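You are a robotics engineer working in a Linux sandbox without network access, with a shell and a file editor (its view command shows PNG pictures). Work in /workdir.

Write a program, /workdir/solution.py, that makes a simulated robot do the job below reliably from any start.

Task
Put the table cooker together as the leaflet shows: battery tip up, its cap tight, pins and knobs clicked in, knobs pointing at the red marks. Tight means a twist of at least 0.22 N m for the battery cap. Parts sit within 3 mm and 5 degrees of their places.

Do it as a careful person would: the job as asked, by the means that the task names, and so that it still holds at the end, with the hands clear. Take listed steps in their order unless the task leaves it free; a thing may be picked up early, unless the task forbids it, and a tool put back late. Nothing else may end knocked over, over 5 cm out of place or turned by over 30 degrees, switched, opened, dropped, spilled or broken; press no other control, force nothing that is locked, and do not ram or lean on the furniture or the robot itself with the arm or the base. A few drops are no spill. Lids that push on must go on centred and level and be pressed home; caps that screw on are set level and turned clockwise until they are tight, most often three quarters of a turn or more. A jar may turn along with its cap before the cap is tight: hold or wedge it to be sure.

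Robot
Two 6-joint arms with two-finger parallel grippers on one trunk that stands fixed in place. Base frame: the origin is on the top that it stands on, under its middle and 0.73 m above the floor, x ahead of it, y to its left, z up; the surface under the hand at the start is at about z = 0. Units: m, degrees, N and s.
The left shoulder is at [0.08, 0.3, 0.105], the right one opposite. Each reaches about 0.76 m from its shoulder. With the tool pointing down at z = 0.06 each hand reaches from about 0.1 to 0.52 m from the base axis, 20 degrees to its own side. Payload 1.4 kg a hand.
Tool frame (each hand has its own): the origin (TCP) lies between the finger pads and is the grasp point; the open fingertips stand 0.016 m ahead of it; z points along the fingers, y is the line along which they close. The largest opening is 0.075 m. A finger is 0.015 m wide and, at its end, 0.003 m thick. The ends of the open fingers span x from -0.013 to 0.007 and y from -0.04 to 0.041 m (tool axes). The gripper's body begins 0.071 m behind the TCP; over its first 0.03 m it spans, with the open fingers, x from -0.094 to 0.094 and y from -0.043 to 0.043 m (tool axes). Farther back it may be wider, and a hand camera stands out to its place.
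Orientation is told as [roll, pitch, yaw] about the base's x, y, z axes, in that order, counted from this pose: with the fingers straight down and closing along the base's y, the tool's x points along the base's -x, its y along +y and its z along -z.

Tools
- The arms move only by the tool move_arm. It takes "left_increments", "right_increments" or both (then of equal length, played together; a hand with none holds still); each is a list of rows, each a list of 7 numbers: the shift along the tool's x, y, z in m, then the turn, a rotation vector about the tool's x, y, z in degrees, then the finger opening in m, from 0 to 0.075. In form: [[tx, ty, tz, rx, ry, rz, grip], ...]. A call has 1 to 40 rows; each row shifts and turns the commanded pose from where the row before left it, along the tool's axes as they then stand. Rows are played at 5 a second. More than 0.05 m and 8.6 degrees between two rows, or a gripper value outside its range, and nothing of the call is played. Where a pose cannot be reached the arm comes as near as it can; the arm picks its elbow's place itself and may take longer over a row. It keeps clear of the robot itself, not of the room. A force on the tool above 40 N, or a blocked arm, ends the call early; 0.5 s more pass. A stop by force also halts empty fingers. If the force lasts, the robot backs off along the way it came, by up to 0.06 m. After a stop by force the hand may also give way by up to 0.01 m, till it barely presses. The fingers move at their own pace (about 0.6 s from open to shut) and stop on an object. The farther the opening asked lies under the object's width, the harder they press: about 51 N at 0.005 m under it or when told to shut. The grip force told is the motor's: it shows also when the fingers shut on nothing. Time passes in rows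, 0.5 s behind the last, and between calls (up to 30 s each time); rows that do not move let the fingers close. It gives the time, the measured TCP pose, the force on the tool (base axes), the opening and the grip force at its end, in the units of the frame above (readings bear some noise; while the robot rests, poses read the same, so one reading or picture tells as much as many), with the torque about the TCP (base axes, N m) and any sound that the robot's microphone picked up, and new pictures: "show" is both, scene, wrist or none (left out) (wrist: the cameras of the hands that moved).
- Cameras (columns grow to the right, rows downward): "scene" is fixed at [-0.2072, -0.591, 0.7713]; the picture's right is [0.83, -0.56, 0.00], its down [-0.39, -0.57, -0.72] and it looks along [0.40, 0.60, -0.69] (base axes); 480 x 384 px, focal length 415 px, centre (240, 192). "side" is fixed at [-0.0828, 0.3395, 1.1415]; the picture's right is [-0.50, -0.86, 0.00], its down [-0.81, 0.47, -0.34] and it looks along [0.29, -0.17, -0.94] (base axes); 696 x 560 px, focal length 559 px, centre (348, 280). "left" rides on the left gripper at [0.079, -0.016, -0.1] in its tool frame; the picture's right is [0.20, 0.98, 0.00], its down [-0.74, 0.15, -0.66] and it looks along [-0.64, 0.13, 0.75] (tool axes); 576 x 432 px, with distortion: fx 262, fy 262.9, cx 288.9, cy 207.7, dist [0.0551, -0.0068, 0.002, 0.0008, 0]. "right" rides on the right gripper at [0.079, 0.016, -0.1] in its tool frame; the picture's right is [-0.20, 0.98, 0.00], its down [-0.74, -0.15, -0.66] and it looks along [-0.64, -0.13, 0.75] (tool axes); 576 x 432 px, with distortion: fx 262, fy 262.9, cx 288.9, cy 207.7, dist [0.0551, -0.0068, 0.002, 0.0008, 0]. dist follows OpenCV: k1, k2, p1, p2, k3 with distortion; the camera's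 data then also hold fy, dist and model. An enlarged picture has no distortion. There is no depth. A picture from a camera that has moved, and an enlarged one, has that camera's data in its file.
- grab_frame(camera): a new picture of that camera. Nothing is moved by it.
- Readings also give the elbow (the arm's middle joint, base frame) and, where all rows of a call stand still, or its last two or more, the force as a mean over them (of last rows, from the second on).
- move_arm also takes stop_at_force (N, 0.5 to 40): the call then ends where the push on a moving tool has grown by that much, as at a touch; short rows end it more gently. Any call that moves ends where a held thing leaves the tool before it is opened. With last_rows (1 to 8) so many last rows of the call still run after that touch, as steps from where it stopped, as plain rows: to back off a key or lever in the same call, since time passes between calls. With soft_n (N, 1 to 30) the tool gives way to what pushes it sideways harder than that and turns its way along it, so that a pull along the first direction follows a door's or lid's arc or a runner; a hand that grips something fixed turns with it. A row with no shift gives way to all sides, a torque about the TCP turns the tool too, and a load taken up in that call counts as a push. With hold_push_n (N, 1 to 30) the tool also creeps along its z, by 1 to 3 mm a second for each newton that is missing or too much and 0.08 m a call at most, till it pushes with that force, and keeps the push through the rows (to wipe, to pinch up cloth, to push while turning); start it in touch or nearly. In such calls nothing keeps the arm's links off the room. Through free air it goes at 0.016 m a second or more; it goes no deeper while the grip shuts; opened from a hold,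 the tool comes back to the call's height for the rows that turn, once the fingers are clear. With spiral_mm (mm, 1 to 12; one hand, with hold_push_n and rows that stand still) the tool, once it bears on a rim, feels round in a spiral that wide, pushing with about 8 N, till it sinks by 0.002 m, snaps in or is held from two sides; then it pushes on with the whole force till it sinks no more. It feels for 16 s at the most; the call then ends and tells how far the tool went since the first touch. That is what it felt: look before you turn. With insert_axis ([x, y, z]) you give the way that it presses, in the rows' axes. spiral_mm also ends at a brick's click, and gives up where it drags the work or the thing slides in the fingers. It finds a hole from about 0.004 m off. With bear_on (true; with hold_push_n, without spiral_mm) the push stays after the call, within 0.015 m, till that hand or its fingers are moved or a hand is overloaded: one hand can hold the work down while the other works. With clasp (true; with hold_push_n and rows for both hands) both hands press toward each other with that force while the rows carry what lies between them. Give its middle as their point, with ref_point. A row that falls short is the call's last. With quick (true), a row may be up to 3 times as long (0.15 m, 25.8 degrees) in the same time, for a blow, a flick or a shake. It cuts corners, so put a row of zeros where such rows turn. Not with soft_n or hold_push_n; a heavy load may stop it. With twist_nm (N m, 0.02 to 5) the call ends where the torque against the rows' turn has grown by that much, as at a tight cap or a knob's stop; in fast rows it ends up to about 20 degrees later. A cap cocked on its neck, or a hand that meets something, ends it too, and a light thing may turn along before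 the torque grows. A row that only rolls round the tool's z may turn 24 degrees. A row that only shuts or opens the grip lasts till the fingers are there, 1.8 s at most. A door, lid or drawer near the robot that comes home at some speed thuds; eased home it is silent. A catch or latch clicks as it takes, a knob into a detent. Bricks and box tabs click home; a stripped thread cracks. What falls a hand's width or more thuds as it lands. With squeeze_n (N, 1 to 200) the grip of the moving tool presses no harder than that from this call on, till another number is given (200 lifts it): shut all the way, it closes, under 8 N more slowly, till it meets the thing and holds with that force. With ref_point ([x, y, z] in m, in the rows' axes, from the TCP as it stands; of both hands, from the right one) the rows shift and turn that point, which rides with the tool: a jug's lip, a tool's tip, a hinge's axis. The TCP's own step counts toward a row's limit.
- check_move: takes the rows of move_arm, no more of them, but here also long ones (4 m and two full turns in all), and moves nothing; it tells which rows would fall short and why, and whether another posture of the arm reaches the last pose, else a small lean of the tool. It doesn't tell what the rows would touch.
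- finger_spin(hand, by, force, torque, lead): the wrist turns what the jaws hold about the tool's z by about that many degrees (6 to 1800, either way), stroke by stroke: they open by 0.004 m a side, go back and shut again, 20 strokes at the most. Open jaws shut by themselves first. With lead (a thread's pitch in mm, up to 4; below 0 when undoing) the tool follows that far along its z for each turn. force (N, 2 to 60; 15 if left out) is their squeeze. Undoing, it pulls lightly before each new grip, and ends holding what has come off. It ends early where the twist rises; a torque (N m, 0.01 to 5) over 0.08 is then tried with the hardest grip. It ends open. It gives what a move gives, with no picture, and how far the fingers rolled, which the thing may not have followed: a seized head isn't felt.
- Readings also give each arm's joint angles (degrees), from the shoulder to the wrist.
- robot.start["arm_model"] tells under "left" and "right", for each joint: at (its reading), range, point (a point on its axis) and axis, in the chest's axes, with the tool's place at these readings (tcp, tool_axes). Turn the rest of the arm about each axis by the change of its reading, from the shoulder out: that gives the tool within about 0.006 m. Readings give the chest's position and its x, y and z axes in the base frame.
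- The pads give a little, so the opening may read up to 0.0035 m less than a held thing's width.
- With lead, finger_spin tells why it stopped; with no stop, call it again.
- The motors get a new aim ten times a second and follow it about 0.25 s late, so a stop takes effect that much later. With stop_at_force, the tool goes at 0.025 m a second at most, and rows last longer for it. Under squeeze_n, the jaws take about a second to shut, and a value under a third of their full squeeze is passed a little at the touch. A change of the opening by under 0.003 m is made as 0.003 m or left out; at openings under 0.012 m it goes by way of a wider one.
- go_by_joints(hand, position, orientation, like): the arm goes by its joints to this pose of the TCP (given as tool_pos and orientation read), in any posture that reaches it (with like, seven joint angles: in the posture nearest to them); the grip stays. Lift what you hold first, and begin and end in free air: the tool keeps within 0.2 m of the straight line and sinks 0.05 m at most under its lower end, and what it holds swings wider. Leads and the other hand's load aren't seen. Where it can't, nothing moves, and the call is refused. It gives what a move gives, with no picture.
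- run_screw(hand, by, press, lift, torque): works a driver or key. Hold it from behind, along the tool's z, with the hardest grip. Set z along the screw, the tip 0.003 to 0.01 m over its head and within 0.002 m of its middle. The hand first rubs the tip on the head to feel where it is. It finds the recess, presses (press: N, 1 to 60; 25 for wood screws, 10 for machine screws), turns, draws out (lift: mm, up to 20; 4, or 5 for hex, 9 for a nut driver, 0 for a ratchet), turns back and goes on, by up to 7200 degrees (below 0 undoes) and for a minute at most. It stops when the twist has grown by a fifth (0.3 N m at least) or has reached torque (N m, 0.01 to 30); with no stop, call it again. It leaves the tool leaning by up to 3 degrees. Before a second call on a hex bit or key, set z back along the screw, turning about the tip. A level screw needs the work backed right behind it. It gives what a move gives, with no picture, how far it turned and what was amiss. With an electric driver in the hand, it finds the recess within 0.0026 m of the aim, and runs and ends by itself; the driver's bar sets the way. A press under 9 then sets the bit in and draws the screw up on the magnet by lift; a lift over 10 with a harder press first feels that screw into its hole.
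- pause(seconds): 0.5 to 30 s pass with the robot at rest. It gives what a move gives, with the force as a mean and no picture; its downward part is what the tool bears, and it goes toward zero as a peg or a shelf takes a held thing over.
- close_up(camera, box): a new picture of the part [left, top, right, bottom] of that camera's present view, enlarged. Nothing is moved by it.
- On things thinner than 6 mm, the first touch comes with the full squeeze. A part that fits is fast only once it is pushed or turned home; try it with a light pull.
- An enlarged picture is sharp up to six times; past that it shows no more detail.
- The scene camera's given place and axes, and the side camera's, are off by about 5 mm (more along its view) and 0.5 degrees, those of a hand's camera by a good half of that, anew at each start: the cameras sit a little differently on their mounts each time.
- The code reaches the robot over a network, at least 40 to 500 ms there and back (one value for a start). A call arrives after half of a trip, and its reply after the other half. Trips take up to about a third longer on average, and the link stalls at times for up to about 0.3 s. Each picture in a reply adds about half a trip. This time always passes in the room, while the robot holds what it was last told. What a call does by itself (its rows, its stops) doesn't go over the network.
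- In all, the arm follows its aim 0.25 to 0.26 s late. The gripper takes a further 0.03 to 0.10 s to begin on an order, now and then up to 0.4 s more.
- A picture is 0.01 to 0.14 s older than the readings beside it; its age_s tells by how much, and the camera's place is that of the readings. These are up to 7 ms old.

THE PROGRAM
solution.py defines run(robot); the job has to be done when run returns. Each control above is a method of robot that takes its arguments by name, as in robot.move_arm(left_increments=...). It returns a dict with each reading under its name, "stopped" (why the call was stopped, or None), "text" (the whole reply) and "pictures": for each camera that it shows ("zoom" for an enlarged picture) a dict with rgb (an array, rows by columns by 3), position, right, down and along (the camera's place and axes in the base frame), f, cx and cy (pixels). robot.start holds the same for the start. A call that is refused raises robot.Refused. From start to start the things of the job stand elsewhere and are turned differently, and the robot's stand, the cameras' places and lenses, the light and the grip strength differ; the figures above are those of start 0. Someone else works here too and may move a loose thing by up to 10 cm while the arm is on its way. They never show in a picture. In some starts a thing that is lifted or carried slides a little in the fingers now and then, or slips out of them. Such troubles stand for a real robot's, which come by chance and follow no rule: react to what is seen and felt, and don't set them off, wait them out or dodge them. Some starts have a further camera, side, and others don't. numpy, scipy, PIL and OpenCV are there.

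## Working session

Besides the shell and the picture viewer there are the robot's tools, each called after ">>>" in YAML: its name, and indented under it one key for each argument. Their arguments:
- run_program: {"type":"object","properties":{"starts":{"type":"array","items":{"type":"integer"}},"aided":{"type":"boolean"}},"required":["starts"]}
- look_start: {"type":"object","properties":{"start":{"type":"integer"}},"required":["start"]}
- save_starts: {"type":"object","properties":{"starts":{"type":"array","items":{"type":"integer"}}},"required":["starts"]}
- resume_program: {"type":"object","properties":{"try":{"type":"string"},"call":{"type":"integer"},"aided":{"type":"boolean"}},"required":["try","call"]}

Start 0 reads:
clock: 0.0
left_tool_pos: [0.3973, 0.2927, 0.1039]
left_orientation: [-0.9, 0.6, 0.1]
left_contact_force: [-0.9, 0.3, -0.5]
left_torque: [-0.04, 0.0, -0.01]
left_opening: 0.075
left_gripper_force: 0.0
left_joint angles: [0.7, 24.9, 0.0, 79.0, 76.6, 89.1, 0.8]
left_elbow: [0.1912, 0.298, 0.344]
right_tool_pos: [0.398, -0.294, 0.1242]
right_orientation: [0.7, 0.7, -0.4]
right_contact_force: [-1.4, 1.5, 0.1]
right_torque: [0.02, -0.02, -0.01]
right_opening: 0.075
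right_gripper_force: 0.1
right_joint angles: [0.5, 25.5, 0.0, 73.7, 81.6, 89.2, 0.9]
right_elbow: [0.193, -0.2991, 0.3431]
chest position: [-0.0001, 0.0001, 0.105]
chest axes: [[1.0, 0.0, 0.0], [0.0, 1.0, 0.0], [0.0, 0.0, 1.0]]
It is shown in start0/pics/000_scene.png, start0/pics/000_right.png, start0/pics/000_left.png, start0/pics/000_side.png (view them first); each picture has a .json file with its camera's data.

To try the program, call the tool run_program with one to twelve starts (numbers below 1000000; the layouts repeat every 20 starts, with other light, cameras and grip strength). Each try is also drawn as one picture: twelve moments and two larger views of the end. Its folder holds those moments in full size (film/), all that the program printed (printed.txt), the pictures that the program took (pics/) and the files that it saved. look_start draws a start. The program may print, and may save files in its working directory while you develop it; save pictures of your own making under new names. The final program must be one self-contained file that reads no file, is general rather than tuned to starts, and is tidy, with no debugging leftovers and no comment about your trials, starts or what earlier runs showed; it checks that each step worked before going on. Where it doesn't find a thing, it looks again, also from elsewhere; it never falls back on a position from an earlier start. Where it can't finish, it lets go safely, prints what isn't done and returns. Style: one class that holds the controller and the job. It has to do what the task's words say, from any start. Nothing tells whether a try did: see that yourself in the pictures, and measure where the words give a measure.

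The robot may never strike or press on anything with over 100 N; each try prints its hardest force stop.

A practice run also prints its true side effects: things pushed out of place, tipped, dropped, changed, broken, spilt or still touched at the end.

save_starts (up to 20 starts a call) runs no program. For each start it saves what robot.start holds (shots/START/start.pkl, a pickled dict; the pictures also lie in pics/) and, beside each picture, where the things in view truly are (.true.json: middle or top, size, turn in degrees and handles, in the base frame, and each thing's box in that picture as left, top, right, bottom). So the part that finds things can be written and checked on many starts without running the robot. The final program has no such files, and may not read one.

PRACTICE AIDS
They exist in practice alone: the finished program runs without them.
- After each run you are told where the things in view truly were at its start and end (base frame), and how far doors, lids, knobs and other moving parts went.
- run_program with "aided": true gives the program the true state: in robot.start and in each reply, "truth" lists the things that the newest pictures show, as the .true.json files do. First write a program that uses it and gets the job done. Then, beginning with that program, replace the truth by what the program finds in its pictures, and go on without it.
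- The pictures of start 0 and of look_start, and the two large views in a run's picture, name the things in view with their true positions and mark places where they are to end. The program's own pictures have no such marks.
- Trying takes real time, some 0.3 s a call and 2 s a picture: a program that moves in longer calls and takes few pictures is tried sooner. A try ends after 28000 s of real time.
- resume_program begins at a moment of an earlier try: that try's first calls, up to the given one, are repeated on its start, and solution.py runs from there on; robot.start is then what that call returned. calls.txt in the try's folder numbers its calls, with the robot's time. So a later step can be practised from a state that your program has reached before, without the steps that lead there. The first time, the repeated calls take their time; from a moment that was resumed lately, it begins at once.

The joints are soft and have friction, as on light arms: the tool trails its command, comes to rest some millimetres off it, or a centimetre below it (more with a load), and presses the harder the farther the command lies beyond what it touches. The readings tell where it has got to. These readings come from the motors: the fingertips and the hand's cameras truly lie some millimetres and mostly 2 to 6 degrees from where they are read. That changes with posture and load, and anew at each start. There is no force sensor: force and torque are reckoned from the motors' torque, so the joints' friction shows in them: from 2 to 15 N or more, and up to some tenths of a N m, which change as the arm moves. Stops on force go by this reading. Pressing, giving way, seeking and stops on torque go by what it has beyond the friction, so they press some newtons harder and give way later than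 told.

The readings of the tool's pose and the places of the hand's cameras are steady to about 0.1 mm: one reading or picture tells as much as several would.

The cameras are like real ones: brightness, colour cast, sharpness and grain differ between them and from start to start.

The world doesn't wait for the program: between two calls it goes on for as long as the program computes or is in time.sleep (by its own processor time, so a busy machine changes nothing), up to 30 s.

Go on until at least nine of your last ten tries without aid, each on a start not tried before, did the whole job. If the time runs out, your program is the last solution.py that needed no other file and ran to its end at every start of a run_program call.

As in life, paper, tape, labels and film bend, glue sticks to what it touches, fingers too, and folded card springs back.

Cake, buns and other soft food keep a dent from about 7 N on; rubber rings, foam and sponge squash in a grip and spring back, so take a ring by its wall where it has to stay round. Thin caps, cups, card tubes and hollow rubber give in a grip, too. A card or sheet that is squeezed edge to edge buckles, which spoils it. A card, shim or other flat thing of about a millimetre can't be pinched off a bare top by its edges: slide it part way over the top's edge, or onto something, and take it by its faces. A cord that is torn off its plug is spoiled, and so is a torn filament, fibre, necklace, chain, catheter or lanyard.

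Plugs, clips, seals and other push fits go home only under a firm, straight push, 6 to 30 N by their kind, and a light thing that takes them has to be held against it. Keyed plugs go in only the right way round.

```bash
cd /workdir && ls -laR . | head -60 && cat start0/pics/*.json | head -150; nproc; free -g; python3 --version
```

```text
.:
total 16
drwxr-xr-x  4 agent agent 4096 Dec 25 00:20 .
drwxr-xr-x 22 root  root  4096 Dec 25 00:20 ..
drwxr-xr-x  2 agent agent 4096 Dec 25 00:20 pics
drwxr-xr-x  3 agent agent 4096 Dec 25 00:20 start0

./pics:
total 8
drwxr-xr-x 2 agent agent 4096 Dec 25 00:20 .
drwxr-xr-x 4 agent agent 4096 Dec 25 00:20 ..

./start0:
total 12
drwxr-xr-x 3 agent agent 4096 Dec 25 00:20 .
drwxr-xr-x 4 agent agent 4096 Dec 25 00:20 ..
drwxr-xr-x 2 agent agent 4096 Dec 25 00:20 pics

./start0/pics:
total 1552
drwxr-xr-x 2 agent agent   4096 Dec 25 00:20 .
drwxr-xr-x 3 agent agent   4096 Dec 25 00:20 ..
-rw-r--r-- 1 agent agent    271 Jan  1  1970 000_left.json
-rw-r--r-- 1 agent agent 349902 Jan  1  1970 000_left.png
-rw-r--r-- 1 agent agent    276 Jan  1  1970 000_right.json
-rw-r--r-- 1 agent agent 284587 Jan  1  1970 000_right.png
-rw-r--r-- 1 agent agent    198 Jan  1  1970 000_scene.json
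-rw-r--r-- 1 agent agent 297919 Jan  1  1970 000_scene.png
-rw-r--r-- 1 agent agent    198 Jan  1  1970 000_side.json
-rw-r--r-- 1 agent agent 623507 Jan  1  1970 000_side.png
{"position": [0.32, 0.2769, 0.205], "right": [-0.2051, 0.9786, -0.0135], "down": [0.744, 0.1649, 0.6476], "along": [0.6359, 0.1228, -0.762], "f": 262.0, "cx": 288.9, "cy": 207.7, "fy": 262.9, "dist": [0.0551, -0.0068, 0.002, 0.0008, 0], "model": "radial", "age_s": 0.024}{"position": [0.3206, -0.2781, 0.2257], "right": [0.2095, 0.9778, 0.0108], "down": [0.7446, -0.1668, 0.6464], "along": [0.6339, -0.1274, -0.763], "f": 262.0, "cx": 288.9, "cy": 207.7, "fy": 262.9, "dist": [0.0551, -0.0068, 0.002, 0.0008, 0], "model": "radial", "age_s": 0.029}{"position": [-0.2072, -0.591, 0.7713], "right": [0.8278, -0.561, 0.0], "down": [-0.3892, -0.5742, -0.7203], "along": [0.4041, 0.5962, -0.6937], "f": 414.8, "cx": 240.0, "cy": 192.0, "age_s": 0.034}{"position": [-0.0828, 0.3395, 1.1415], "right": [-0.5035, -0.864, 0.0], "down": [-0.814, 0.4743, -0.3354], "along": [0.2898, -0.1689, -0.9421], "f": 558.9, "cx": 348.0, "cy": 280.0, "age_s": 0.024}2
               total        used        free      shared  buff/cache   available
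Mem:               3           0           3           0           0           3
Swap:              0           0           0
Python 3.13.15
```

View /workdir/start0/pics/000_scene.png

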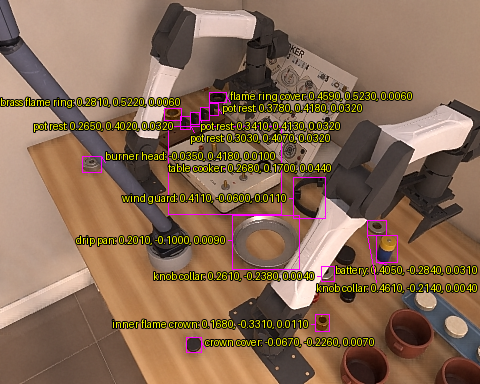

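View /workdir/start0/pics/000_side.png

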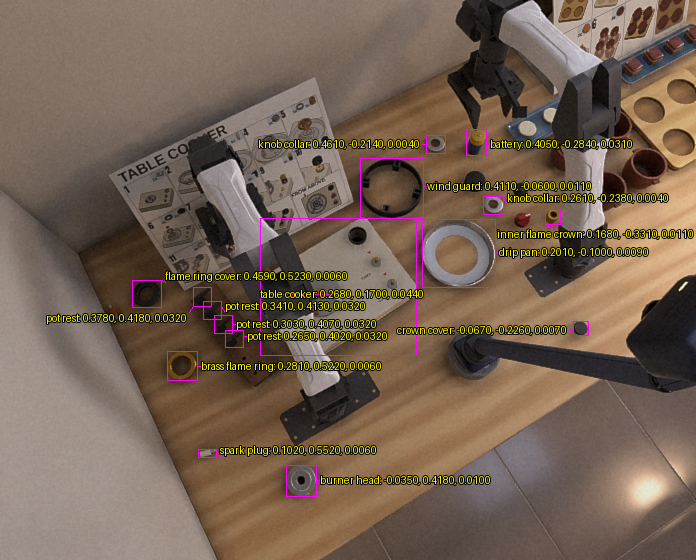

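View /workdir/start0/pics/000_left.png

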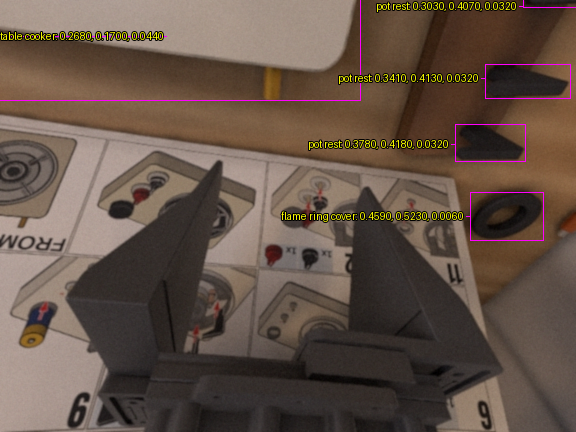

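View /workdir/start0/pics/000_right.png

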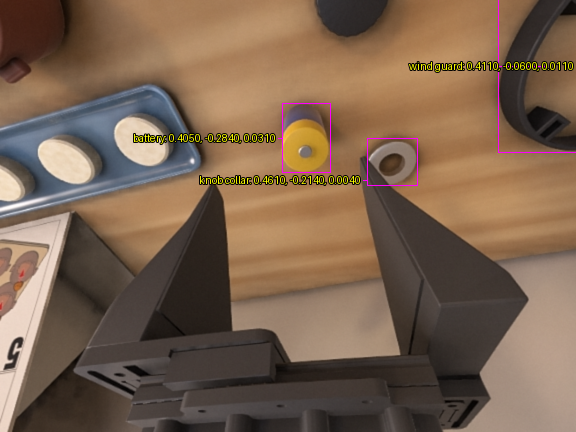

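>>> save_starts:
  starts: [0,1,2,3,4,5,6,7,8,9,10,11,12,13,14,15,16,17,18,19]

```text
shots/0: start.pkl, pics/000_scene.true.json, pics/000_right.true.json, pics/000_left.true.json, pics/000_side.true.json
shots/1: start.pkl, pics/000_scene.true.json, pics/000_right.true.json, pics/000_left.true.json, pics/000_side.true.json
shots/2: start.pkl, pics/000_scene.true.json, pics/000_right.true.json, pics/000_left.true.json, pics/000_side.true.json
shots/3: start.pkl, pics/000_scene.true.json, pics/000_right.true.json, pics/000_left.true.json, pics/000_side.true.json
shots/4: start.pkl, pics/000_scene.true.json, pics/000_right.true.json, pics/000_left.true.json, pics/000_side.true.json
shots/5: start.pkl, pics/000_scene.true.json, pics/000_right.true.json, pics/000_left.true.json, pics/000_side.true.json
shots/6: start.pkl, pics/000_scene.true.json, pics/000_right.true.json, pics/000_left.true.json, pics/000_side.true.json
shots/7: start.pkl, pics/000_scene.true.json, pics/000_right.true.json, pics/000_left.true.json, pics/000_side.true.json
shots/8: start.pkl, pics/000_scene.true.json, pics/000_right.true.json, pics/000_left.true.json, pics/000_side.true.json
shots/9: start.pkl, pics/000_scene.true.json, pics/000_right.true.json, pics/000_left.true.json, pics/000_side.true.json
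shots/10: start.pkl, pics/000_scene.true.json, pics/000_right.true.json, pics/000_left.true.json, pics/000_side.true.json
shots/11: start.pkl, pics/000_scene.true.json, pics/000_right.true.json, pics/000_left.true.json, pics/000_side.true.json
shots/12: start.pkl, pics/000_scene.true.json, pics/000_right.true.json, pics/000_left.true.json, pics/000_side.true.json
shots/13: start.pkl, pics/000_scene.true.json, pics/000_right.true.json, pics/000_left.true.json, pics/000_side.true.json
shots/14: start.pkl, pics/000_scene.true.json, pics/000_right.true.json, pics/000_left.true.json, pics/000_side.true.json
shots/15: start.pkl, pics/000_scene.true.json, pics/000_right.true.json, pics/000_left.true.json, pics/000_side.true.json
shots/16: start.pkl, pics/000_scene.true.json, pics/000_right.true.json, pics/000_left.true.json, pics/000_side.true.json
shots/17: start.pkl, pics/000_scene.true.json, pics/000_right.true.json, pics/000_left.true.json, pics/000_side.true.json
shots/18: start.pkl, pics/000_scene.true.json, pics/000_right.true.json, pics/000_left.true.json, pics/000_side.true.json
shots/19: start.pkl, pics/000_scene.true.json, pics/000_right.true.json, pics/000_left.true.json, pics/000_side.true.json
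```

```bash
cd /workdir && ls shots/0 shots/0/pics && cat shots/0/pics/000_side.true.json; echo; python3 -c "
import pickle
s=pickle.load(open('shots/0/start.pkl','rb'))
for k,v in s.items():
    if k=='pictures':
        for c,p in v.items(): print(c,{a:(b if a!='rgb' else b.shape) for a,b in p.items()})
    else: print(k,':',v)
"; pip list 2>/dev/null; which gcc g++ cc
```

```text
shots/0:
pics
start.pkl

shots/0/pics:
000_left.json
000_left.png
000_left.true.json
000_right.json
000_right.png
000_right.true.json
000_scene.json
000_scene.png
000_scene.true.json
000_side.json
000_side.png
000_side.true.json
{"time_s": 0.0, "things": [{"name": "table cooker", "centre": [0.268, 0.17, 0.044], "size": [0.27, 0.222, 0.087], "yaw": -87.0, "tilt": 0, "foot_top_z": [0.0, 0.087], "box": [260, 218, 416, 355]}, {"name": "drip pan", "centre": [0.201, -0.1, 0.009], "size": [0.159, 0.159, 0.018], "yaw": -94.0, "tilt": 0, "foot_top_z": [0.0, 0.018], "box": [422, 219, 495, 287]}, {"name": "burner head", "centre": [-0.035, 0.418, 0.01], "size": [0.056, 0.056, 0.02], "yaw": 75.0, "tilt": 0, "foot_top_z": [0.0, 0.02], "box": [286, 465, 316, 496]}, {"name": "inner flame crown", "centre": [0.168, -0.331, 0.011], "size": [0.026, 0.026, 0.022], "yaw": -174.0, "tilt": 0, "foot_top_z": [0.0, 0.022], "box": [545, 209, 560, 224]}, {"name": "brass flame ring", "centre": [0.281, 0.522, 0.006], "size": [0.058, 0.057, 0.012], "yaw": 103.0, "tilt": 0, "foot_top_z": [0.0, 0.012], "box": [167, 351, 197, 380]}, {"name": "flame ring cover", "centre": [0.459, 0.523, 0.006], "size": [0.059, 0.058, 0.012], "yaw": 173.0, "tilt": 0, "foot_top_z": [0.0, 0.012], "box": [132, 280, 161, 307]}, {"name": "crown cover", "centre": [-0.067, -0.226, 0.007], "size": [0.029, 0.029, 0.014], "yaw": 153.0, "tilt": 0, "foot_top_z":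 [0.0, 0.014], "box": [573, 321, 588, 335]}, {"name": "wind guard", "centre": [0.411, -0.06, 0.011], "size": [0.141, 0.141, 0.022], "yaw": -89.0, "tilt": 0, "foot_top_z": [0.0, 0.022], "box": [360, 158, 423, 218]}, {"name": "pot rest", "centre": [0.378, 0.418, 0.032], "size": [0.04, 0.006, 0.056], "yaw": -82.0, "tilt": 0, "foot_top_z": [0.004, 0.06], "box": [193, 287, 211, 306]}, {"name": "pot rest", "centre": [0.341, 0.413, 0.032], "size": [0.04, 0.006, 0.056], "yaw": -82.0, "tilt": 0, "foot_top_z": [0.004, 0.06], "box": [203, 301, 221, 319]}, {"name": "pot rest", "centre": [0.303, 0.407, 0.032], "size": [0.04, 0.006, 0.056], "yaw": -82.0, "tilt": 0, "foot_top_z": [0.004, 0.06], "box": [214, 315, 232, 333]}, {"name": "pot rest", "centre": [0.265, 0.402, 0.032], "size": [0.04, 0.006, 0.056], "yaw": -82.0, "tilt": 0, "foot_top_z": [0.004, 0.06], "box": [225, 330, 243, 347]}, {"name": "battery", "centre": [0.405, -0.284, 0.031], "size": [0.033, 0.033, 0.061], "yaw": -100.0, "tilt": 0, "foot_top_z": [0.0, 0.061], "box": [466, 129, 486, 155]}, {"name": "knob collar", "centre": [0.261, -0.238, 0.004], "size": [0.044, 0.044, 0.008], "yaw": -21.0, "tilt": 0, "foot_top_z": [0.0, 0.008], "box": [483, 196, 503, 214]}, {"name": "knob collar", "centre": [0.461, -0.214, 0.004], "size": [0.044, 0.044, 0.008], "yaw": -124.0, "tilt": 0, "foot_top_z": [0.0, 0.008], "box": [426, 135, 445, 153]}, {"name": "spark plug", "centre": [0.102, 0.552, 0.006], "size": [0.011, 0.011, 0.035], "yaw": -106.0, "tilt": 90, "foot_top_z": [0.0, 0.011], "box": [198, 449, 216, 457]}]}
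stopped : None
text : clock: 0.0
left_tool_pos: [0.3973, 0.2927, 0.1039]
left_orientation: [-0.9, 0.6, 0.1]
left_contact_force: [-0.9, 0.3, -0.5]
left_torque: [-0.04, 0.0, -0.01]
left_opening: 0.075
left_gripper_force: 0.0
left_joint angles: [0.7, 24.9, 0.0, 79.0, 76.6, 89.1, 0.8]
left_elbow: [0.1912, 0.298, 0.344]
right_tool_pos: [0.398, -0.294, 0.1242]
right_orientation: [0.7, 0.7, -0.4]
right_contact_force: [-1.4, 1.5, 0.1]
right_torque: [0.02, -0.02, -0.01]
right_opening: 0.075
right_gripper_force: 0.1
right_joint angles: [0.5, 25.5, 0.0, 73.7, 81.6, 89.2, 0.9]
right_elbow: [0.193, -0.2991, 0.3431]
chest position: [-0.0001, 0.0001, 0.105]
chest axes: [[1.0, 0.0, 0.0], [0.0, 1.0, 0.0], [0.0, 0.0, 1.0]]
clock : 0.0
left_tool_pos : [0.3973, 0.2927, 0.1039]
left_orientation : [-0.9, 0.6, 0.1]
left_contact_force : [-0.9, 0.3, -0.5]
left_torque : [-0.04, 0.0, -0.01]
left_opening : 0.075
left_gripper_force : 0.0
left_joint angles : [0.7, 24.9, 0.0, 79.0, 76.6, 89.1, 0.8]
left_elbow : [0.1912, 0.298, 0.344]
right_tool_pos : [0.398, -0.294, 0.1242]
right_orientation : [0.7, 0.7, -0.4]
right_contact_force : [-1.4, 1.5, 0.1]
right_torque : [0.02, -0.02, -0.01]
right_opening : 0.075
right_gripper_force : 0.1
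right_joint angles : [0.5, 25.5, 0.0, 73.7, 81.6, 89.2, 0.9]
right_elbow : [0.193, -0.2991, 0.3431]
chest position : [-0.0001, 0.0001, 0.105]
chest axes : [[1.0, 0.0, 0.0], [0.0, 1.0, 0.0], [0.0, 0.0, 1.0]]
scene {'position': array([-0.2072, -0.591 ,  0.7713]), 'right': array([ 0.8278, -0.561 ,  0.    ]), 'down': array([-0.3892, -0.5742, -0.7203]), 'along': array([ 0.4041,  0.5962, -0.6937]), 'f': 414.8, 'cx': 240.0, 'cy': 192.0, 'age_s': 0.034, 'rgb': (384, 480, 3)}
right {'position': array([ 0.3206, -0.2781,  0.2257]), 'right': array([0.2095, 0.9778, 0.0108]), 'down': array([ 0.7446, -0.1668,  0.6464]), 'along': array([ 0.6339, -0.1274, -0.763 ]), 'f': 262.0, 'cx': 288.9, 'cy': 207.7, 'fy': 262.9, 'dist': array([ 0.0551, -0.0068,  0.002 ,  0.0008,  0.    ]), 'model': 'radial', 'age_s': 0.029, 'rgb': (432, 576, 3)}
left {'position': array([0.32  , 0.2769, 0.205 ]), 'right': array([-0.2051,  0.9786, -0.0135]), 'down': array([0.744 , 0.1649, 0.6476]), 'along': array([ 0.6359,  0.1228, -0.762 ]), 'f': 262.0, 'cx': 288.9, 'cy': 207.7, 'fy': 262.9, 'dist': array([ 0.0551, -0.0068,  0.002 ,  0.0008,  0.    ]), 'model': 'radial', 'age_s': 0.024, 'rgb': (432, 576, 3)}
side {'position': array([-0.0828,  0.3395,  1.1415]), 'right': array([-0.5035, -0.864 ,  0.    ]), 'down': array([-0.814 ,  0.4743, -0.3354]), 'along': array([ 0.2898, -0.1689, -0.9421]), 'f': 558.9, 'cx': 348.0, 'cy': 280.0, 'age_s': 0.024, 'rgb': (560, 696, 3)}
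arm_model : {'left': {'at': [0.7, 24.94, 0.0, 79.0, 76.61, 89.08, 0.82], 'range': [[-148.0, 173.0], [-88.0, 118.0], [0.0, 0.0], [2.0, 175.0], [-88.0, 88.0], [2.0, 178.0], [-118.0, 118.0]], 'point': [[0.06, 0.3, -0.0409], [0.08, 0.2997, 0.0], [0.08, 0.2997, 0.0], [0.1913, 0.2984, 0.2394], [0.4435, 0.2953, 0.2386], [0.4823, 0.2949, 0.1643], [0.4425, 0.2948, 0.1293]], 'axis': [[0.0, 0.0, -1.0], [0.0122, 0.9999, 0.0], [0.0, 0.0, 0.0], [0.0122, 0.9999, 0.0], [0.0122, 0.9999, 0.0], [0.9999, -0.0122, -0.0097], [0.0098, 0.016, 0.9998]], 'slides': [False, False, False, False, False, False, False], 'tcp': [0.3972, 0.2926, -0.0012], 'tool_axes': [[-1.0, -0.0021, 0.0099], [-0.0023, 0.9999, -0.016], [-0.0098, -0.016, -0.9998]]}, 'right': {'at': [0.51, 25.45, 0.0, 73.65, 81.56, 89.24, 0.88], 'range': [[-148.0, 173.0], [-88.0, 118.0], [0.0, 0.0], [2.0, 175.0], [-88.0, 88.0], [2.0, 178.0], [-118.0, 118.0]], 'point': [[0.06, -0.3, -0.0409], [0.08, -0.2998, 0.0], [0.08, -0.2998, 0.0], [0.1934, -0.2988, 0.2384], [0.4448, -0.2965, 0.2589], [0.4835, -0.2962, 0.1844], [0.4436, -0.2961, 0.1496]], 'axis': [[0.0, 0.0, 1.0], [-0.0089, 1.0, 0.0], [0.0, 0.0, 0.0], [-0.0089, 1.0, 0.0], [-0.0089, 1.0, 0.0], [-0.9999, -0.0089, 0.0117], [-0.0118, 0.0131, -0.9998]], 'slides': [False, False, False, False, False, False, False], 'tcp': [0.398, -0.2941, 0.0191], 'tool_axes': [[-0.9999, 0.0064, 0.0119], [0.0066, 0.9999, 0.013], [-0.0118, 0.0131, -0.9998]]}}which: no gcc in (/usr/local/sbin:/usr/local/bin:/usr/sbin:/usr/bin:/sbin:/bin)
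which: no g++ in (/usr/local/sbin:/usr/local/bin:/usr/sbin:/usr/bin:/sbin:/bin)
which: no cc in (/usr/local/sbin:/usr/local/bin:/usr/sbin:/usr/bin:/sbin:/bin)
```

```bash
cd /workdir && python3 -c "
import numpy, scipy, cv2, PIL
print(numpy.__version__, scipy.__version__, cv2.__version__, PIL.__version__)
import importlib
for m in ['sklearn','torch','matplotlib','numba','skimage']:
    try: importlib.import_module(m); print(m,'ok')
    except Exception as e: print(m,'no')
"
python3 - <<'E'
import pickle,json,glob
import numpy as np, cv2
ims=[];sides=[]
for i in range(20):
    s=pickle.load(open(f'shots/{i}/start.pkl','rb'))
    p=s['pictures']
    print(i,{c:(v['rgb'].shape,np.round(v['position'],2).tolist(),v['f']) for c,v in p.items() if c in('scene','side')})
    ims.append(p['scene']['rgb'])
for k in range(0,20,12):
    g=ims[k:k+12]
    while len(g)%4: g.append(np.zeros_like(g[0]))
    g=[cv2.resize(x,(480,384)) for x in g]
    im=np.vstack([np.hstack(g[j:j+4]) for j in range(0,len(g),4)])
    cv2.imwrite(f'/tmp/scene_{k}.png',im[:,:,::-1])
E
```

```text
2.3.5 1.16.1 4.12.0 12.3.0
sklearn no
torch no
matplotlib no
numba no
skimage no
0 {'scene': ((384, 480, 3), [-0.21, -0.59, 0.77], 414.8), 'side': ((560, 696, 3), [-0.08, 0.34, 1.14], 558.9)}
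1 {'scene': ((384, 480, 3), [-0.39, -0.83, 0.87], 527.5), 'side': ((560, 696, 3), [0.22, 0.53, 1.5], 701.4)}
2 {'scene': ((384, 480, 3), [0.02, -0.32, 0.98], 353.2), 'side': ((560, 696, 3), [0.55, -0.02, 1.51], 619.5)}
3 {'scene': ((384, 480, 3), [-0.1, 0.01, 0.62], 199.8), 'side': ((560, 696, 3), [0.24, 0.33, 1.5], 761.1)}
4 {'scene': ((384, 480, 3), [-0.17, -0.54, 0.72], 418.8), 'side': ((560, 696, 3), [0.01, 0.3, 1.18], 636.2)}
5 {'scene': ((384, 480, 3), [-0.33, -0.84, 1.46], 527.5), 'side': ((560, 696, 3), [-0.05, -0.45, 0.89], 617.5)}
6 {'scene': ((384, 480, 3), [-0.09, -0.38, 0.92], 410.1), 'side': ((560, 696, 3), [0.5, -0.14, 1.13], 460.9)}
7 {'scene': ((384, 480, 3), [-0.43, -1.07, 1.22], 527.5), 'side': ((560, 696, 3), [-0.25, -0.61, 0.55], 690.6)}
8 {'scene': ((384, 480, 3), [-0.18, -0.53, 0.73], 379.1), 'side': ((560, 696, 3), [0.41, -1.36, 1.15], 769.3)}
9 {'scene': ((384, 480, 3), [-0.06, -0.63, 1.29], 444.3), 'side': ((560, 696, 3), [-0.06, 0.29, 1.46], 769.3)}
10 {'scene': ((384, 480, 3), [0.49, -0.72, 0.78], 412.1), 'side': ((560, 696, 3), [-0.12, -0.6, 0.78], 639.0)}
11 {'scene': ((384, 480, 3), [-0.09, 0.01, 0.63], 237.2), 'side': ((560, 696, 3), [0.25, 0.09, 1.16], 602.7)}
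12 {'scene': ((384, 480, 3), [0.01, -1.19, 1.37], 527.5), 'side': ((560, 696, 3), [-0.11, 0.41, 1.44], 590.2)}
13 {'scene': ((384, 480, 3), [0.39, -0.4, 0.98], 361.2), 'side': ((560, 696, 3), [-0.09, 0.37, 1.47], 769.3)}
14 {'scene': ((384, 480, 3), [-0.26, -0.85, 0.97], 527.5), 'side': ((560, 696, 3), [-0.34, -0.65, 0.39], 650.1)}
15 {'scene': ((384, 480, 3), [0.5, -0.97, 1.0], 527.5), 'side': ((560, 696, 3), [-0.23, -0.62, 0.57], 578.0)}
16 {'scene': ((384, 480, 3), [-0.22, -0.32, 0.81], 365.3), 'side': ((560, 696, 3), [0.11, 0.43, 1.13], 551.5)}
17 {'scene': ((384, 480, 3), [-0.01, -0.44, 0.86], 433.3), 'side': ((560, 696, 3), [0.6, 0.16, 1.16], 578.3)}
18 {'scene': ((384, 480, 3), [-0.1, -1.13, 1.34], 527.5), 'side': ((560, 696, 3), [-0.32, -0.58, 0.51], 512.1)}
19 {'scene': ((384, 480, 3), [-0.09, 0.02, 0.63], 221.5), 'side': ((560, 696, 3), [0.26, 0.28, 1.51], 732.1)}
```

View /tmp/scene_0.png

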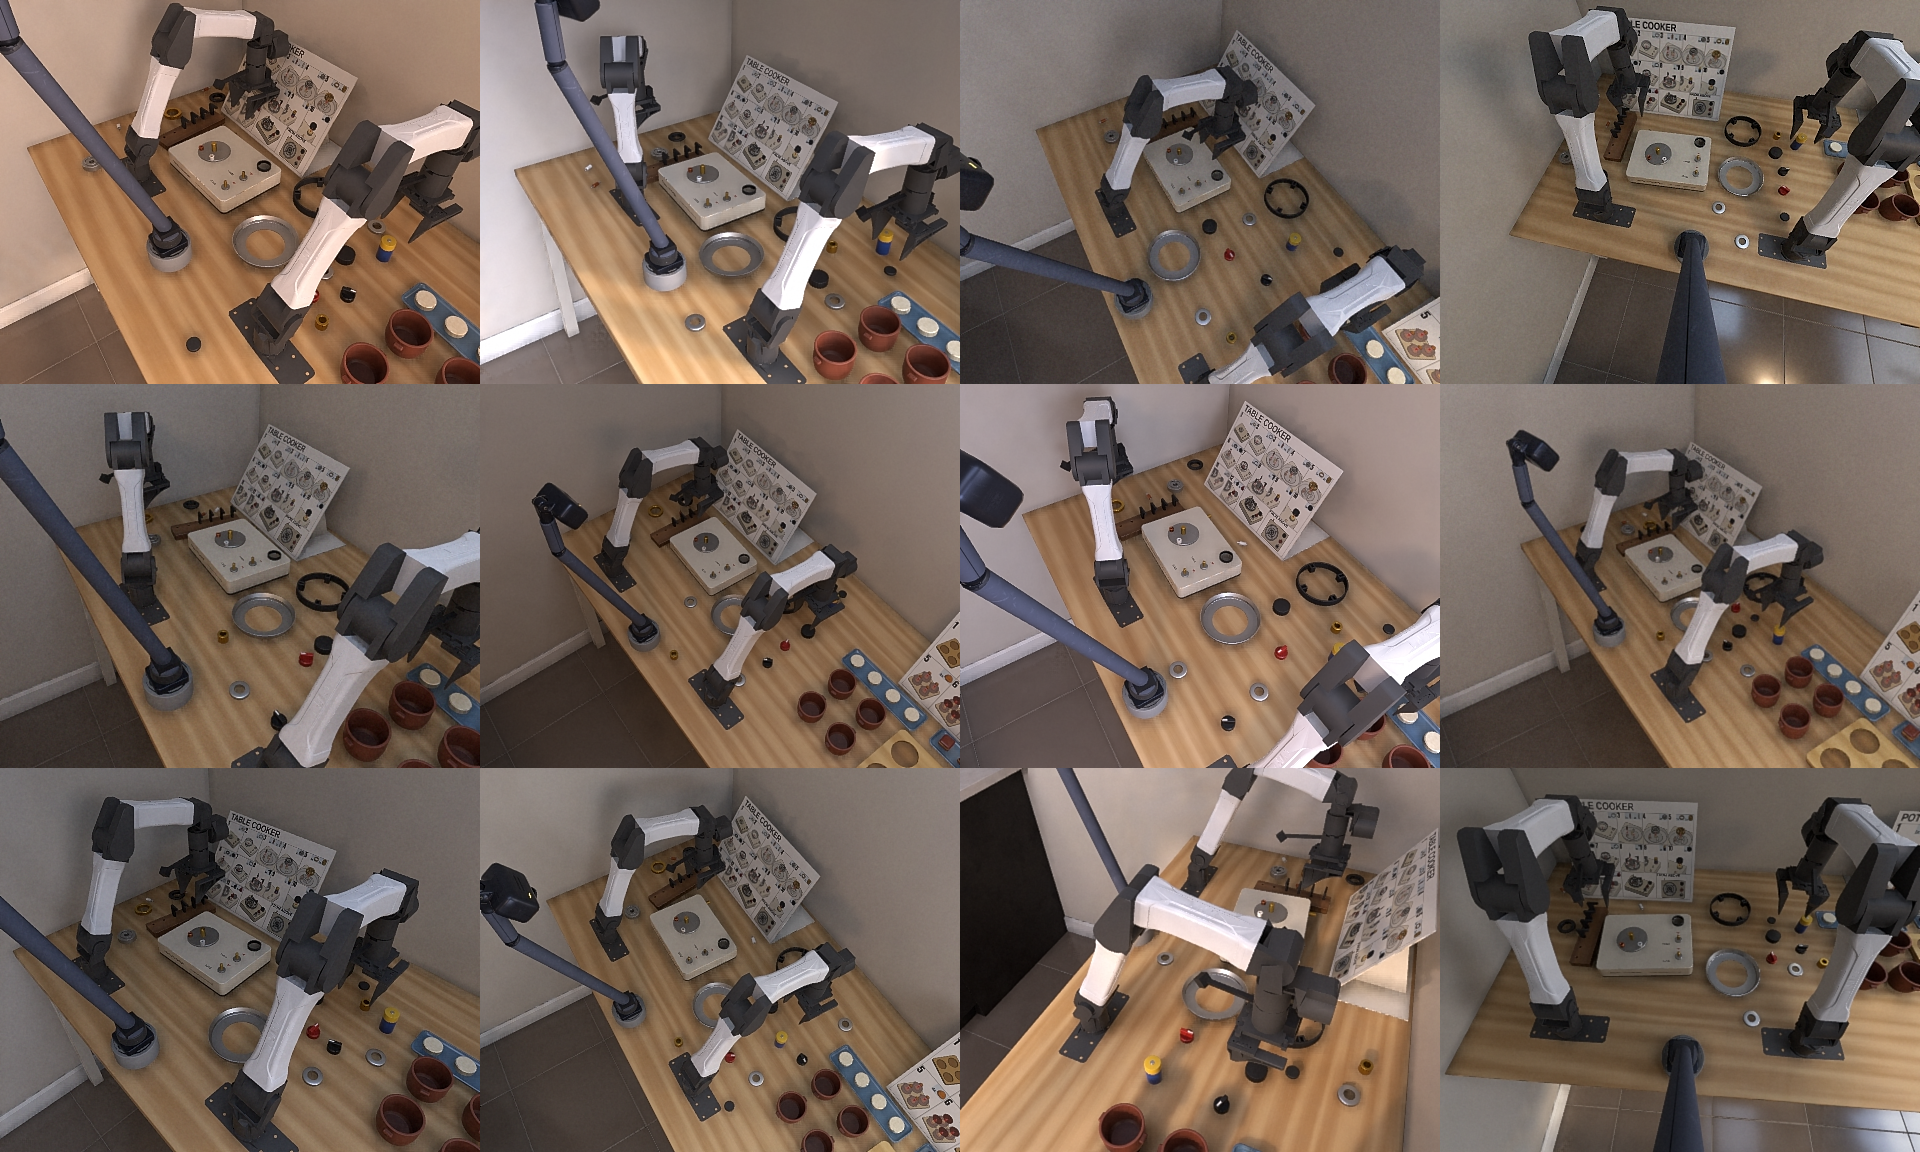

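```bash
cd /workdir && python3 - <<'E'
import pickle,json,glob,collections
import numpy as np
T=collections.defaultdict(list)
for i in range(20):
    seen={}
    for f in glob.glob(f'shots/{i}/pics/*.true.json'):
        for t in json.load(open(f))['things']:
            seen[(t['name'],tuple(t['centre']))]=t
    s=pickle.load(open(f'shots/{i}/start.pkl','rb'))
    print(i,s['left_tool_pos'],s['left_orientation'],s['right_tool_pos'],s['right_orientation'],s['chest position'])
    for k,t in seen.items(): T[k[0]].append((i,t))
for n,l in T.items():
    print(n,l[0][1]['size'],{k for _,t in l for k in t}-{'name','centre','size','yaw','tilt','foot_top_z','box'}, {tuple(t['size']) for _,t in l})
    print('   ',' '.join(f"{i}:({t['centre'][0]*1000:.0f},{t['centre'][1]*1000:.0f},{t['yaw']:.0f}{'' if t['tilt']==0 else ' T'+str(t['tilt'])})" for i,t in l))
E
```

```text
0 [0.3973, 0.2927, 0.1039] [-0.9, 0.6, 0.1] [0.398, -0.294, 0.1242] [0.7, 0.7, -0.4] [-0.0001, 0.0001, 0.105]
1 [0.1576, 0.5378, 0.116] [-0.5, 0.9, 0.7] [0.3979, -0.293, 0.1238] [0.9, 0.7, -0.1] [-0.0001, 0.0001, 0.1049]
2 [0.3982, 0.2935, 0.1135] [-0.9, 0.5, 0.3] [0.3982, -0.2933, 0.1215] [0.9, 1.0, -0.5] [-0.0, 0.0, 0.1048]
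3 [0.3981, 0.2937, 0.1124] [-0.7, 0.4, 0.6] [0.3984, -0.2934, 0.1215] [0.7, 1.0, -0.2] [-0.0, 0.0001, 0.1051]
4 [0.187, 0.6311, 0.1064] [0.4, 0.4, 1.2] [0.3986, -0.2938, 0.1211] [0.8, 1.0, -0.6] [-0.0002, 0.0001, 0.105]
5 [0.3968, 0.2939, 0.1125] [-0.8, 0.7, 0.5] [0.3985, -0.293, 0.1211] [0.9, 1.1, -0.4] [0.0002, 0.0, 0.105]
6 [0.188, 0.6312, 0.1121] [0.4, 0.1, 1.1] [0.3986, -0.2932, 0.1214] [0.8, 1.1, -0.3] [-0.0001, 0.0001, 0.105]
7 [0.3976, 0.2938, 0.1124] [-0.7, 0.5, 0.3] [0.3983, -0.2938, 0.1213] [0.7, 1.1, -0.3] [0.0001, -0.0001, 0.1052]
8 [0.3982, 0.2935, 0.1123] [-0.7, 0.4, 0.4] [0.3981, -0.2944, 0.1212] [0.7, 1.1, -0.4] [0.0, -0.0001, 0.105]
9 [0.398, 0.2937, 0.1121] [-0.8, 0.5, 0.4] [0.3982, -0.293, 0.121] [0.9, 1.2, -0.5] [0.0001, -0.0001, 0.1049]
10 [0.3973, 0.293, 0.1127] [-0.8, 0.7, 0.2] [0.3987, -0.293, 0.1214] [0.9, 1.0, -0.1] [-0.0001, -0.0, 0.1051]
11 [0.3984, 0.2933, 0.1133] [-0.9, 0.4, 0.4] [0.3982, -0.294, 0.1217] [0.7, 1.1, -0.4] [0.0001, 0.0001, 0.1051]
12 [0.3989, 0.2936, 0.113] [-0.7, 0.3, 0.3] [0.3976, -0.2944, 0.121] [0.7, 1.3, -0.4] [0.0001, -0.0001, 0.1051]
13 [0.1872, 0.6302, 0.1072] [0.3, 0.5, 1.0] [0.3978, -0.2947, 0.1216] [0.7, 1.1, -0.4] [-0.0001, 0.0002, 0.1048]
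14 [0.3987, 0.294, 0.1131] [-0.7, 0.3, 0.6] [0.398, -0.2938, 0.1217] [0.9, 1.1, -0.5] [-0.0, 0.0, 0.105]
15 [0.3978, 0.2936, 0.1126] [-0.7, 0.4, 0.3] [0.3976, -0.2943, 0.1216] [0.7, 1.2, -0.6] [-0.0001, 0.0001, 0.105]
16 [0.3982, 0.2935, 0.1129] [-0.9, 0.4, 0.3] [0.398, -0.2936, 0.1214] [0.8, 1.1, -0.5] [-0.0, 0.0, 0.1049]
17 [0.1881, 0.6312, 0.1021] [0.3, 0.2, 1.1] [0.3987, -0.294, 0.1211] [0.6, 1.0, -0.5] [0.0001, -0.0001, 0.1049]
18 [0.398, 0.2929, 0.1122] [-0.9, 0.4, 0.2] [0.3989, -0.2939, 0.1213] [0.7, 1.0, -0.5] [0.0001, 0.0001, 0.1049]
19 [0.3973, 0.2937, 0.1128] [-0.8, 0.7, 0.3] [0.3979, -0.2942, 0.1215] [0.7, 1.2, -0.6] [-0.0001, -0.0, 0.1051]
table cooker [0.27, 0.222, 0.087] set() {(0.27, 0.222, 0.087)}
    0:(268,170,-87) 1:(266,210,-92) 2:(336,315,-90) 3:(298,128,-86) 4:(371,319,-93) 5:(376,130,-93) 6:(317,323,-94) 7:(319,160,-91) 8:(348,117,-87) 9:(314,135,-92) 10:(348,128,-84) 11:(329,130,-85) 12:(288,116,-90) 13:(366,319,-86) 14:(273,116,-95) 15:(346,136,-91) 16:(372,340,-89) 17:(299,323,-83) 18:(344,126,-96) 19:(280,162,-90)
drip pan [0.159, 0.159, 0.018] set() {(0.159, 0.159, 0.018)}
    0:(201,-100,-94) 1:(164,-33,-86) 2:(153,65,91) 3:(283,-125,-90) 4:(291,80,-89) 5:(281,-106,-89) 6:(283,75,-90) 7:(267,-79,-89) 8:(196,-142,-90) 9:(246,-122,172) 10:(283,-125,-90) 11:(251,-131,-91) 12:(289,-123,-89) 13:(296,76,-91) 14:(287,-140,-91) 15:(205,-121,-70) 16:(277,102,-89) 17:(229,74,1) 18:(306,-137,-92) 19:(253,-81,-92)
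burner head [0.056, 0.056, 0.02] set() {(0.056, 0.056, 0.02)}
    0:(-35,418,75) 1:(241,495,-163) 2:(164,585,-53) 3:(231,508,12) 4:(188,549,-144) 5:(165,408,95) 6:(423,625,-95) 7:(314,460,78) 8:(206,374,74) 9:(175,350,33) 10:(288,438,-180) 11:(294,486,173) 12:(330,517,168) 13:(147,479,52) 14:(163,411,8) 15:(505,509,-140) 16:(78,534,108) 17:(113,419,3) 18:(241,500,-117) 19:(296,464,45)
inner flame crown [0.026, 0.026, 0.022] set() {(0.026, 0.026, 0.022)}
    0:(168,-331,-174) 1:(389,-142,165) 2:(178,-212,147) 3:(495,-252,33) 4:(168,68,135) 5:(39,-112,16) 6:(501,-90,-112) 7:(129,-96,148) 8:(482,-293,-118) 9:(83,-166,103) 10:(641,-186,-132) 11:(299,-405,111) 12:(151,-206,87) 13:(277,-52,115) 14:(375,-396,153) 15:(512,-259,124) 16:(655,30,76) 17:(460,172,153) 18:(590,-296,-33) 19:(124,-149,-46)
brass flame ring [0.058, 0.057, 0.012] set() {(0.058, 0.057, 0.012)}
    0:(281,522,103) 1:(185,610,-105) 2:(302,687,112) 3:(334,463,-117) 4:(220,694,3) 5:(330,454,125) 6:(204,638,54) 7:(404,442,-174) 8:(326,468,-73) 9:(353,494,179) 10:(386,473,-91) 11:(378,512,-93) 12:(184,490,136) 13:(383,651,112) 14:(354,457,-81) 15:(348,425,-90) 16:(355,698,-171) 17:(281,686,-103) 18:(250,413,-84) 19:(186,435,131)
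flame ring cover [0.059, 0.058, 0.012] set() {(0.059, 0.058, 0.012)}
    0:(459,523,173) 1:(342,564,-47) 2:(433,644,99) 3:(181,362,130) 4:(399,698,-49) 5:(453,432,-112) 6:(544,694,-152) 7:(182,550,-97) 8:(461,459,-118) 9:(494,497,-171) 10:(526,493,71) 11:(388,414,122) 12:(380,404,180) 13:(521,691,-26) 14:(466,445,-86) 15:(378,507,63) 16:(470,651,-168) 17:(485,699,50) 18:(473,489,122) 19:(192,533,-75)
crown cover [0.029, 0.029, 0.014] set() {(0.029, 0.029, 0.014)}
    0:(-67,-226,153) 1:(446,-279,-109) 2:(580,-164,-138) 3:(161,-277,14) 4:(323,-150,73) 5:(627,-256,-34) 6:(615,-162,158) 7:(426,-192,8) 8:(539,-254,-125) 9:(115,-404,-143) 10:(504,-255,-71) 11:(461,-273,44) 12:(393,-397,110) 13:(442,-68,-53) 14:(474,-277,68) 15:(459,-279,40) 16:(568,-145,-11) 17:(384,-69,-21) 18:(359,-377,143) 19:(561,-294,-30)
wind guard [0.141, 0.141, 0.022] set() {(0.141, 0.141, 0.022)}
    0:(411,-60,-89) 1:(380,-34,-93) 2:(559,62,165) 3:(492,-119,-94) 4:(479,75,-99) 5:(464,-141,4) 6:(568,40,-147) 7:(542,-95,-79) 8:(554,-131,11) 9:(546,-138,164) 10:(473,-125,-104) 11:(503,-134,77) 12:(463,-125,-90) 13:(514,64,-99) 14:(462,-128,-82) 15:(527,-127,-91) 16:(491,76,-103) 17:(560,47,-172) 18:(573,-147,-2) 19:(592,-116,82)
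pot rest [0.04, 0.006, 0.056] set() {(0.04, 0.006, 0.056)}
    0:(378,418,-82) 0:(341,413,-82) 0:(303,407,-82) 0:(265,402,-82) 1:(333,405,-90) 1:(295,405,-90) 1:(257,405,-90) 1:(219,406,-90) 2:(464,515,-90) 2:(426,516,-90) 2:(388,516,-90) 2:(350,516,-90) 3:(466,352,-89) 3:(428,351,-89) 3:(390,350,-89) 3:(352,349,-89) 4:(468,522,-99) 4:(431,528,-99) 4:(393,534,-99) 4:(356,540,-99) 5:(453,329,-90) 5:(415,329,-90) 5:(377,329,-90) 5:(339,329,-90) 6:(367,521,-90) 6:(329,521,-90) 6:(291,521,-90) 6:(253,521,-90) 7:(432,354,-93) 7:(394,356,-93) 7:(356,357,-93) 7:(318,359,-93) 8:(480,326,-96) 8:(443,330,-96) 8:(405,334,-96) 8:(367,339,-96) 9:(462,379,-82) 9:(425,374,-82) 9:(387,369,-82) 9:(349,363,-82) 10:(453,329,-90) 10:(415,329,-90) 10:(377,329,-90) 10:(339,329,-90) 11:(453,329,-90) 11:(415,329,-90) 11:(377,329,-90) 11:(339,329,-90) 12:(485,316,-90) 12:(447,316,-90) 12:(409,316,-90) 12:(371,316,-90) 13:(457,568,-81) 13:(419,563,-81) 13:(382,557,-81) 13:(344,551,-81) 14:(431,329,-92) 14:(393,331,-92) 14:(355,332,-92) 14:(317,334,-92) 15:(393,343,-92) 15:(355,344,-92) 15:(317,346,-92) 15:(279,347,-92) 16:(445,549,-85) 16:(407,546,-85) 16:(369,543,-85) 16:(331,540,-85) 17:(458,536,-100) 17:(420,542,-100) 17:(383,548,-100) 17:(346,554,-100) 18:(486,339,-88) 18:(448,338,-88) 18:(410,337,-88) 18:(372,336,-88) 19:(468,356,-95) 19:(430,360,-95) 19:(392,363,-95) 19:(354,367,-95)
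battery [0.033, 0.033, 0.061] set() {(0.033, 0.033, 0.061)}
    0:(405,-284,-100) 1:(493,-212,4) 2:(474,-78,123) 3:(463,-323,-53) 4:(431,-116,-107) 5:(568,-265,-9) 6:(440,-153,-157) 7:(426,-303,-58) 8:(461,-365,112) 9:(345,-323,69) 10:(246,-370,2) 11:(434,-365,-17) 12:(584,-293,-142) 13:(541,-186,-124) 14:(471,-357,135) 15:(486,-363,-147) 16:(378,-114,168) 17:(512,-160,58) 18:(528,-361,-103) 19:(374,-138,21)
knob collar [0.044, 0.044, 0.008] set() {(0.044, 0.044, 0.008)}
    0:(261,-238,-21) 0:(461,-214,-124) 1:(-14,-162,131) 1:(275,-276,-8) 2:(414,59,110) 2:(141,-128,126) 3:(151,-65,161) 3:(55,-149,-41) 4:(583,-109,-144) 4:(124,-77,-158) 5:(151,-294,-68) 5:(197,27,0) 6:(230,-125,5) 6:(96,21,-74) 7:(203,-234,-4) 7:(274,-346,-14) 8:(231,-322,-26) 8:(369,-392,-153) 9:(554,-379,-100) 9:(224,-377,-35) 10:(117,-57,-26) 10:(620,-258,-171) 11:(115,-176,-28) 11:(276,-322,163) 12:(105,-59,21) 12:(370,-251,-113) 13:(258,-177,-98) 13:(349,-70,70) 14:(193,-288,169) 14:(227,-380,-135) 15:(159,-264,-168) 15:(255,-387,-83) 16:(116,-12,-51) 16:(28,-118,86) 17:(534,-83,-156) 17:(146,-70,94) 18:(140,-61,-177) 18:(163,-294,-109) 19:(477,-309,133) 19:(345,-328,150)
spark plug [0.011, 0.011, 0.035] set() {(0.011, 0.011, 0.035)}
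    0:(102,552,-106 T90) 1:(22,543,-145 T90) 2:(361,623,-12 T90) 3:(562,518,-152 T90) 4:(462,622,37 T90) 5:(452,426,-59 T72) 6:(468,284,129 T90) 7:(425,520,103 T90) 8:(374,503,-72 T90) 9:(482,28,75 T90) 10:(286,524,120 T90) 11:(496,180,-150 T90) 12:(222,334,35 T90) 13:(208,641,-119 T90) 14:(264,413,137 T90) 15:(232,533,0 T90) 16:(197,496,-33 T90) 17:(474,263,169 T90) 18:(332,489,-82 T90) 19:(438,489,26 T90)
```

```bash
cd /workdir && cat > solution.py <<'E'
import numpy as np, cv2
def run(robot):
    p=robot.start['pictures']['scene']
    print(robot.start.keys())
    for t in robot.start.get('truth',[]): print(t)
    def proj(X):
        d=np.array(X)-p['position']
        return p['cx']+p['f']*d@p['right']/(d@p['along']), p['cy']+p['f']*d@p['down']/(d@p['along'])
    r=robot.move_arm(left_increments=[[0,0,-0.03,0,0,0,0.075]]*3)
    r=robot.move_arm(left_increments=[[0.02,0.04,0,0,0,0,0.075]]*5, show='both')
    print(r['text'])
    r=robot.close_up(camera='scene',box=[170,10,300,130])
    print(r['text'])
    print({k:(v if k!='rgb' else v.shape) for k,v in r['pictures']['zoom'].items()})
    for b in ([170,10,240,75],[230,10,300,75],[170,60,240,125],[230,60,300,125],[180,120,280,200]):
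        r=robot.close_up(camera='scene',box=b)
E
```

```text
(no output)
```

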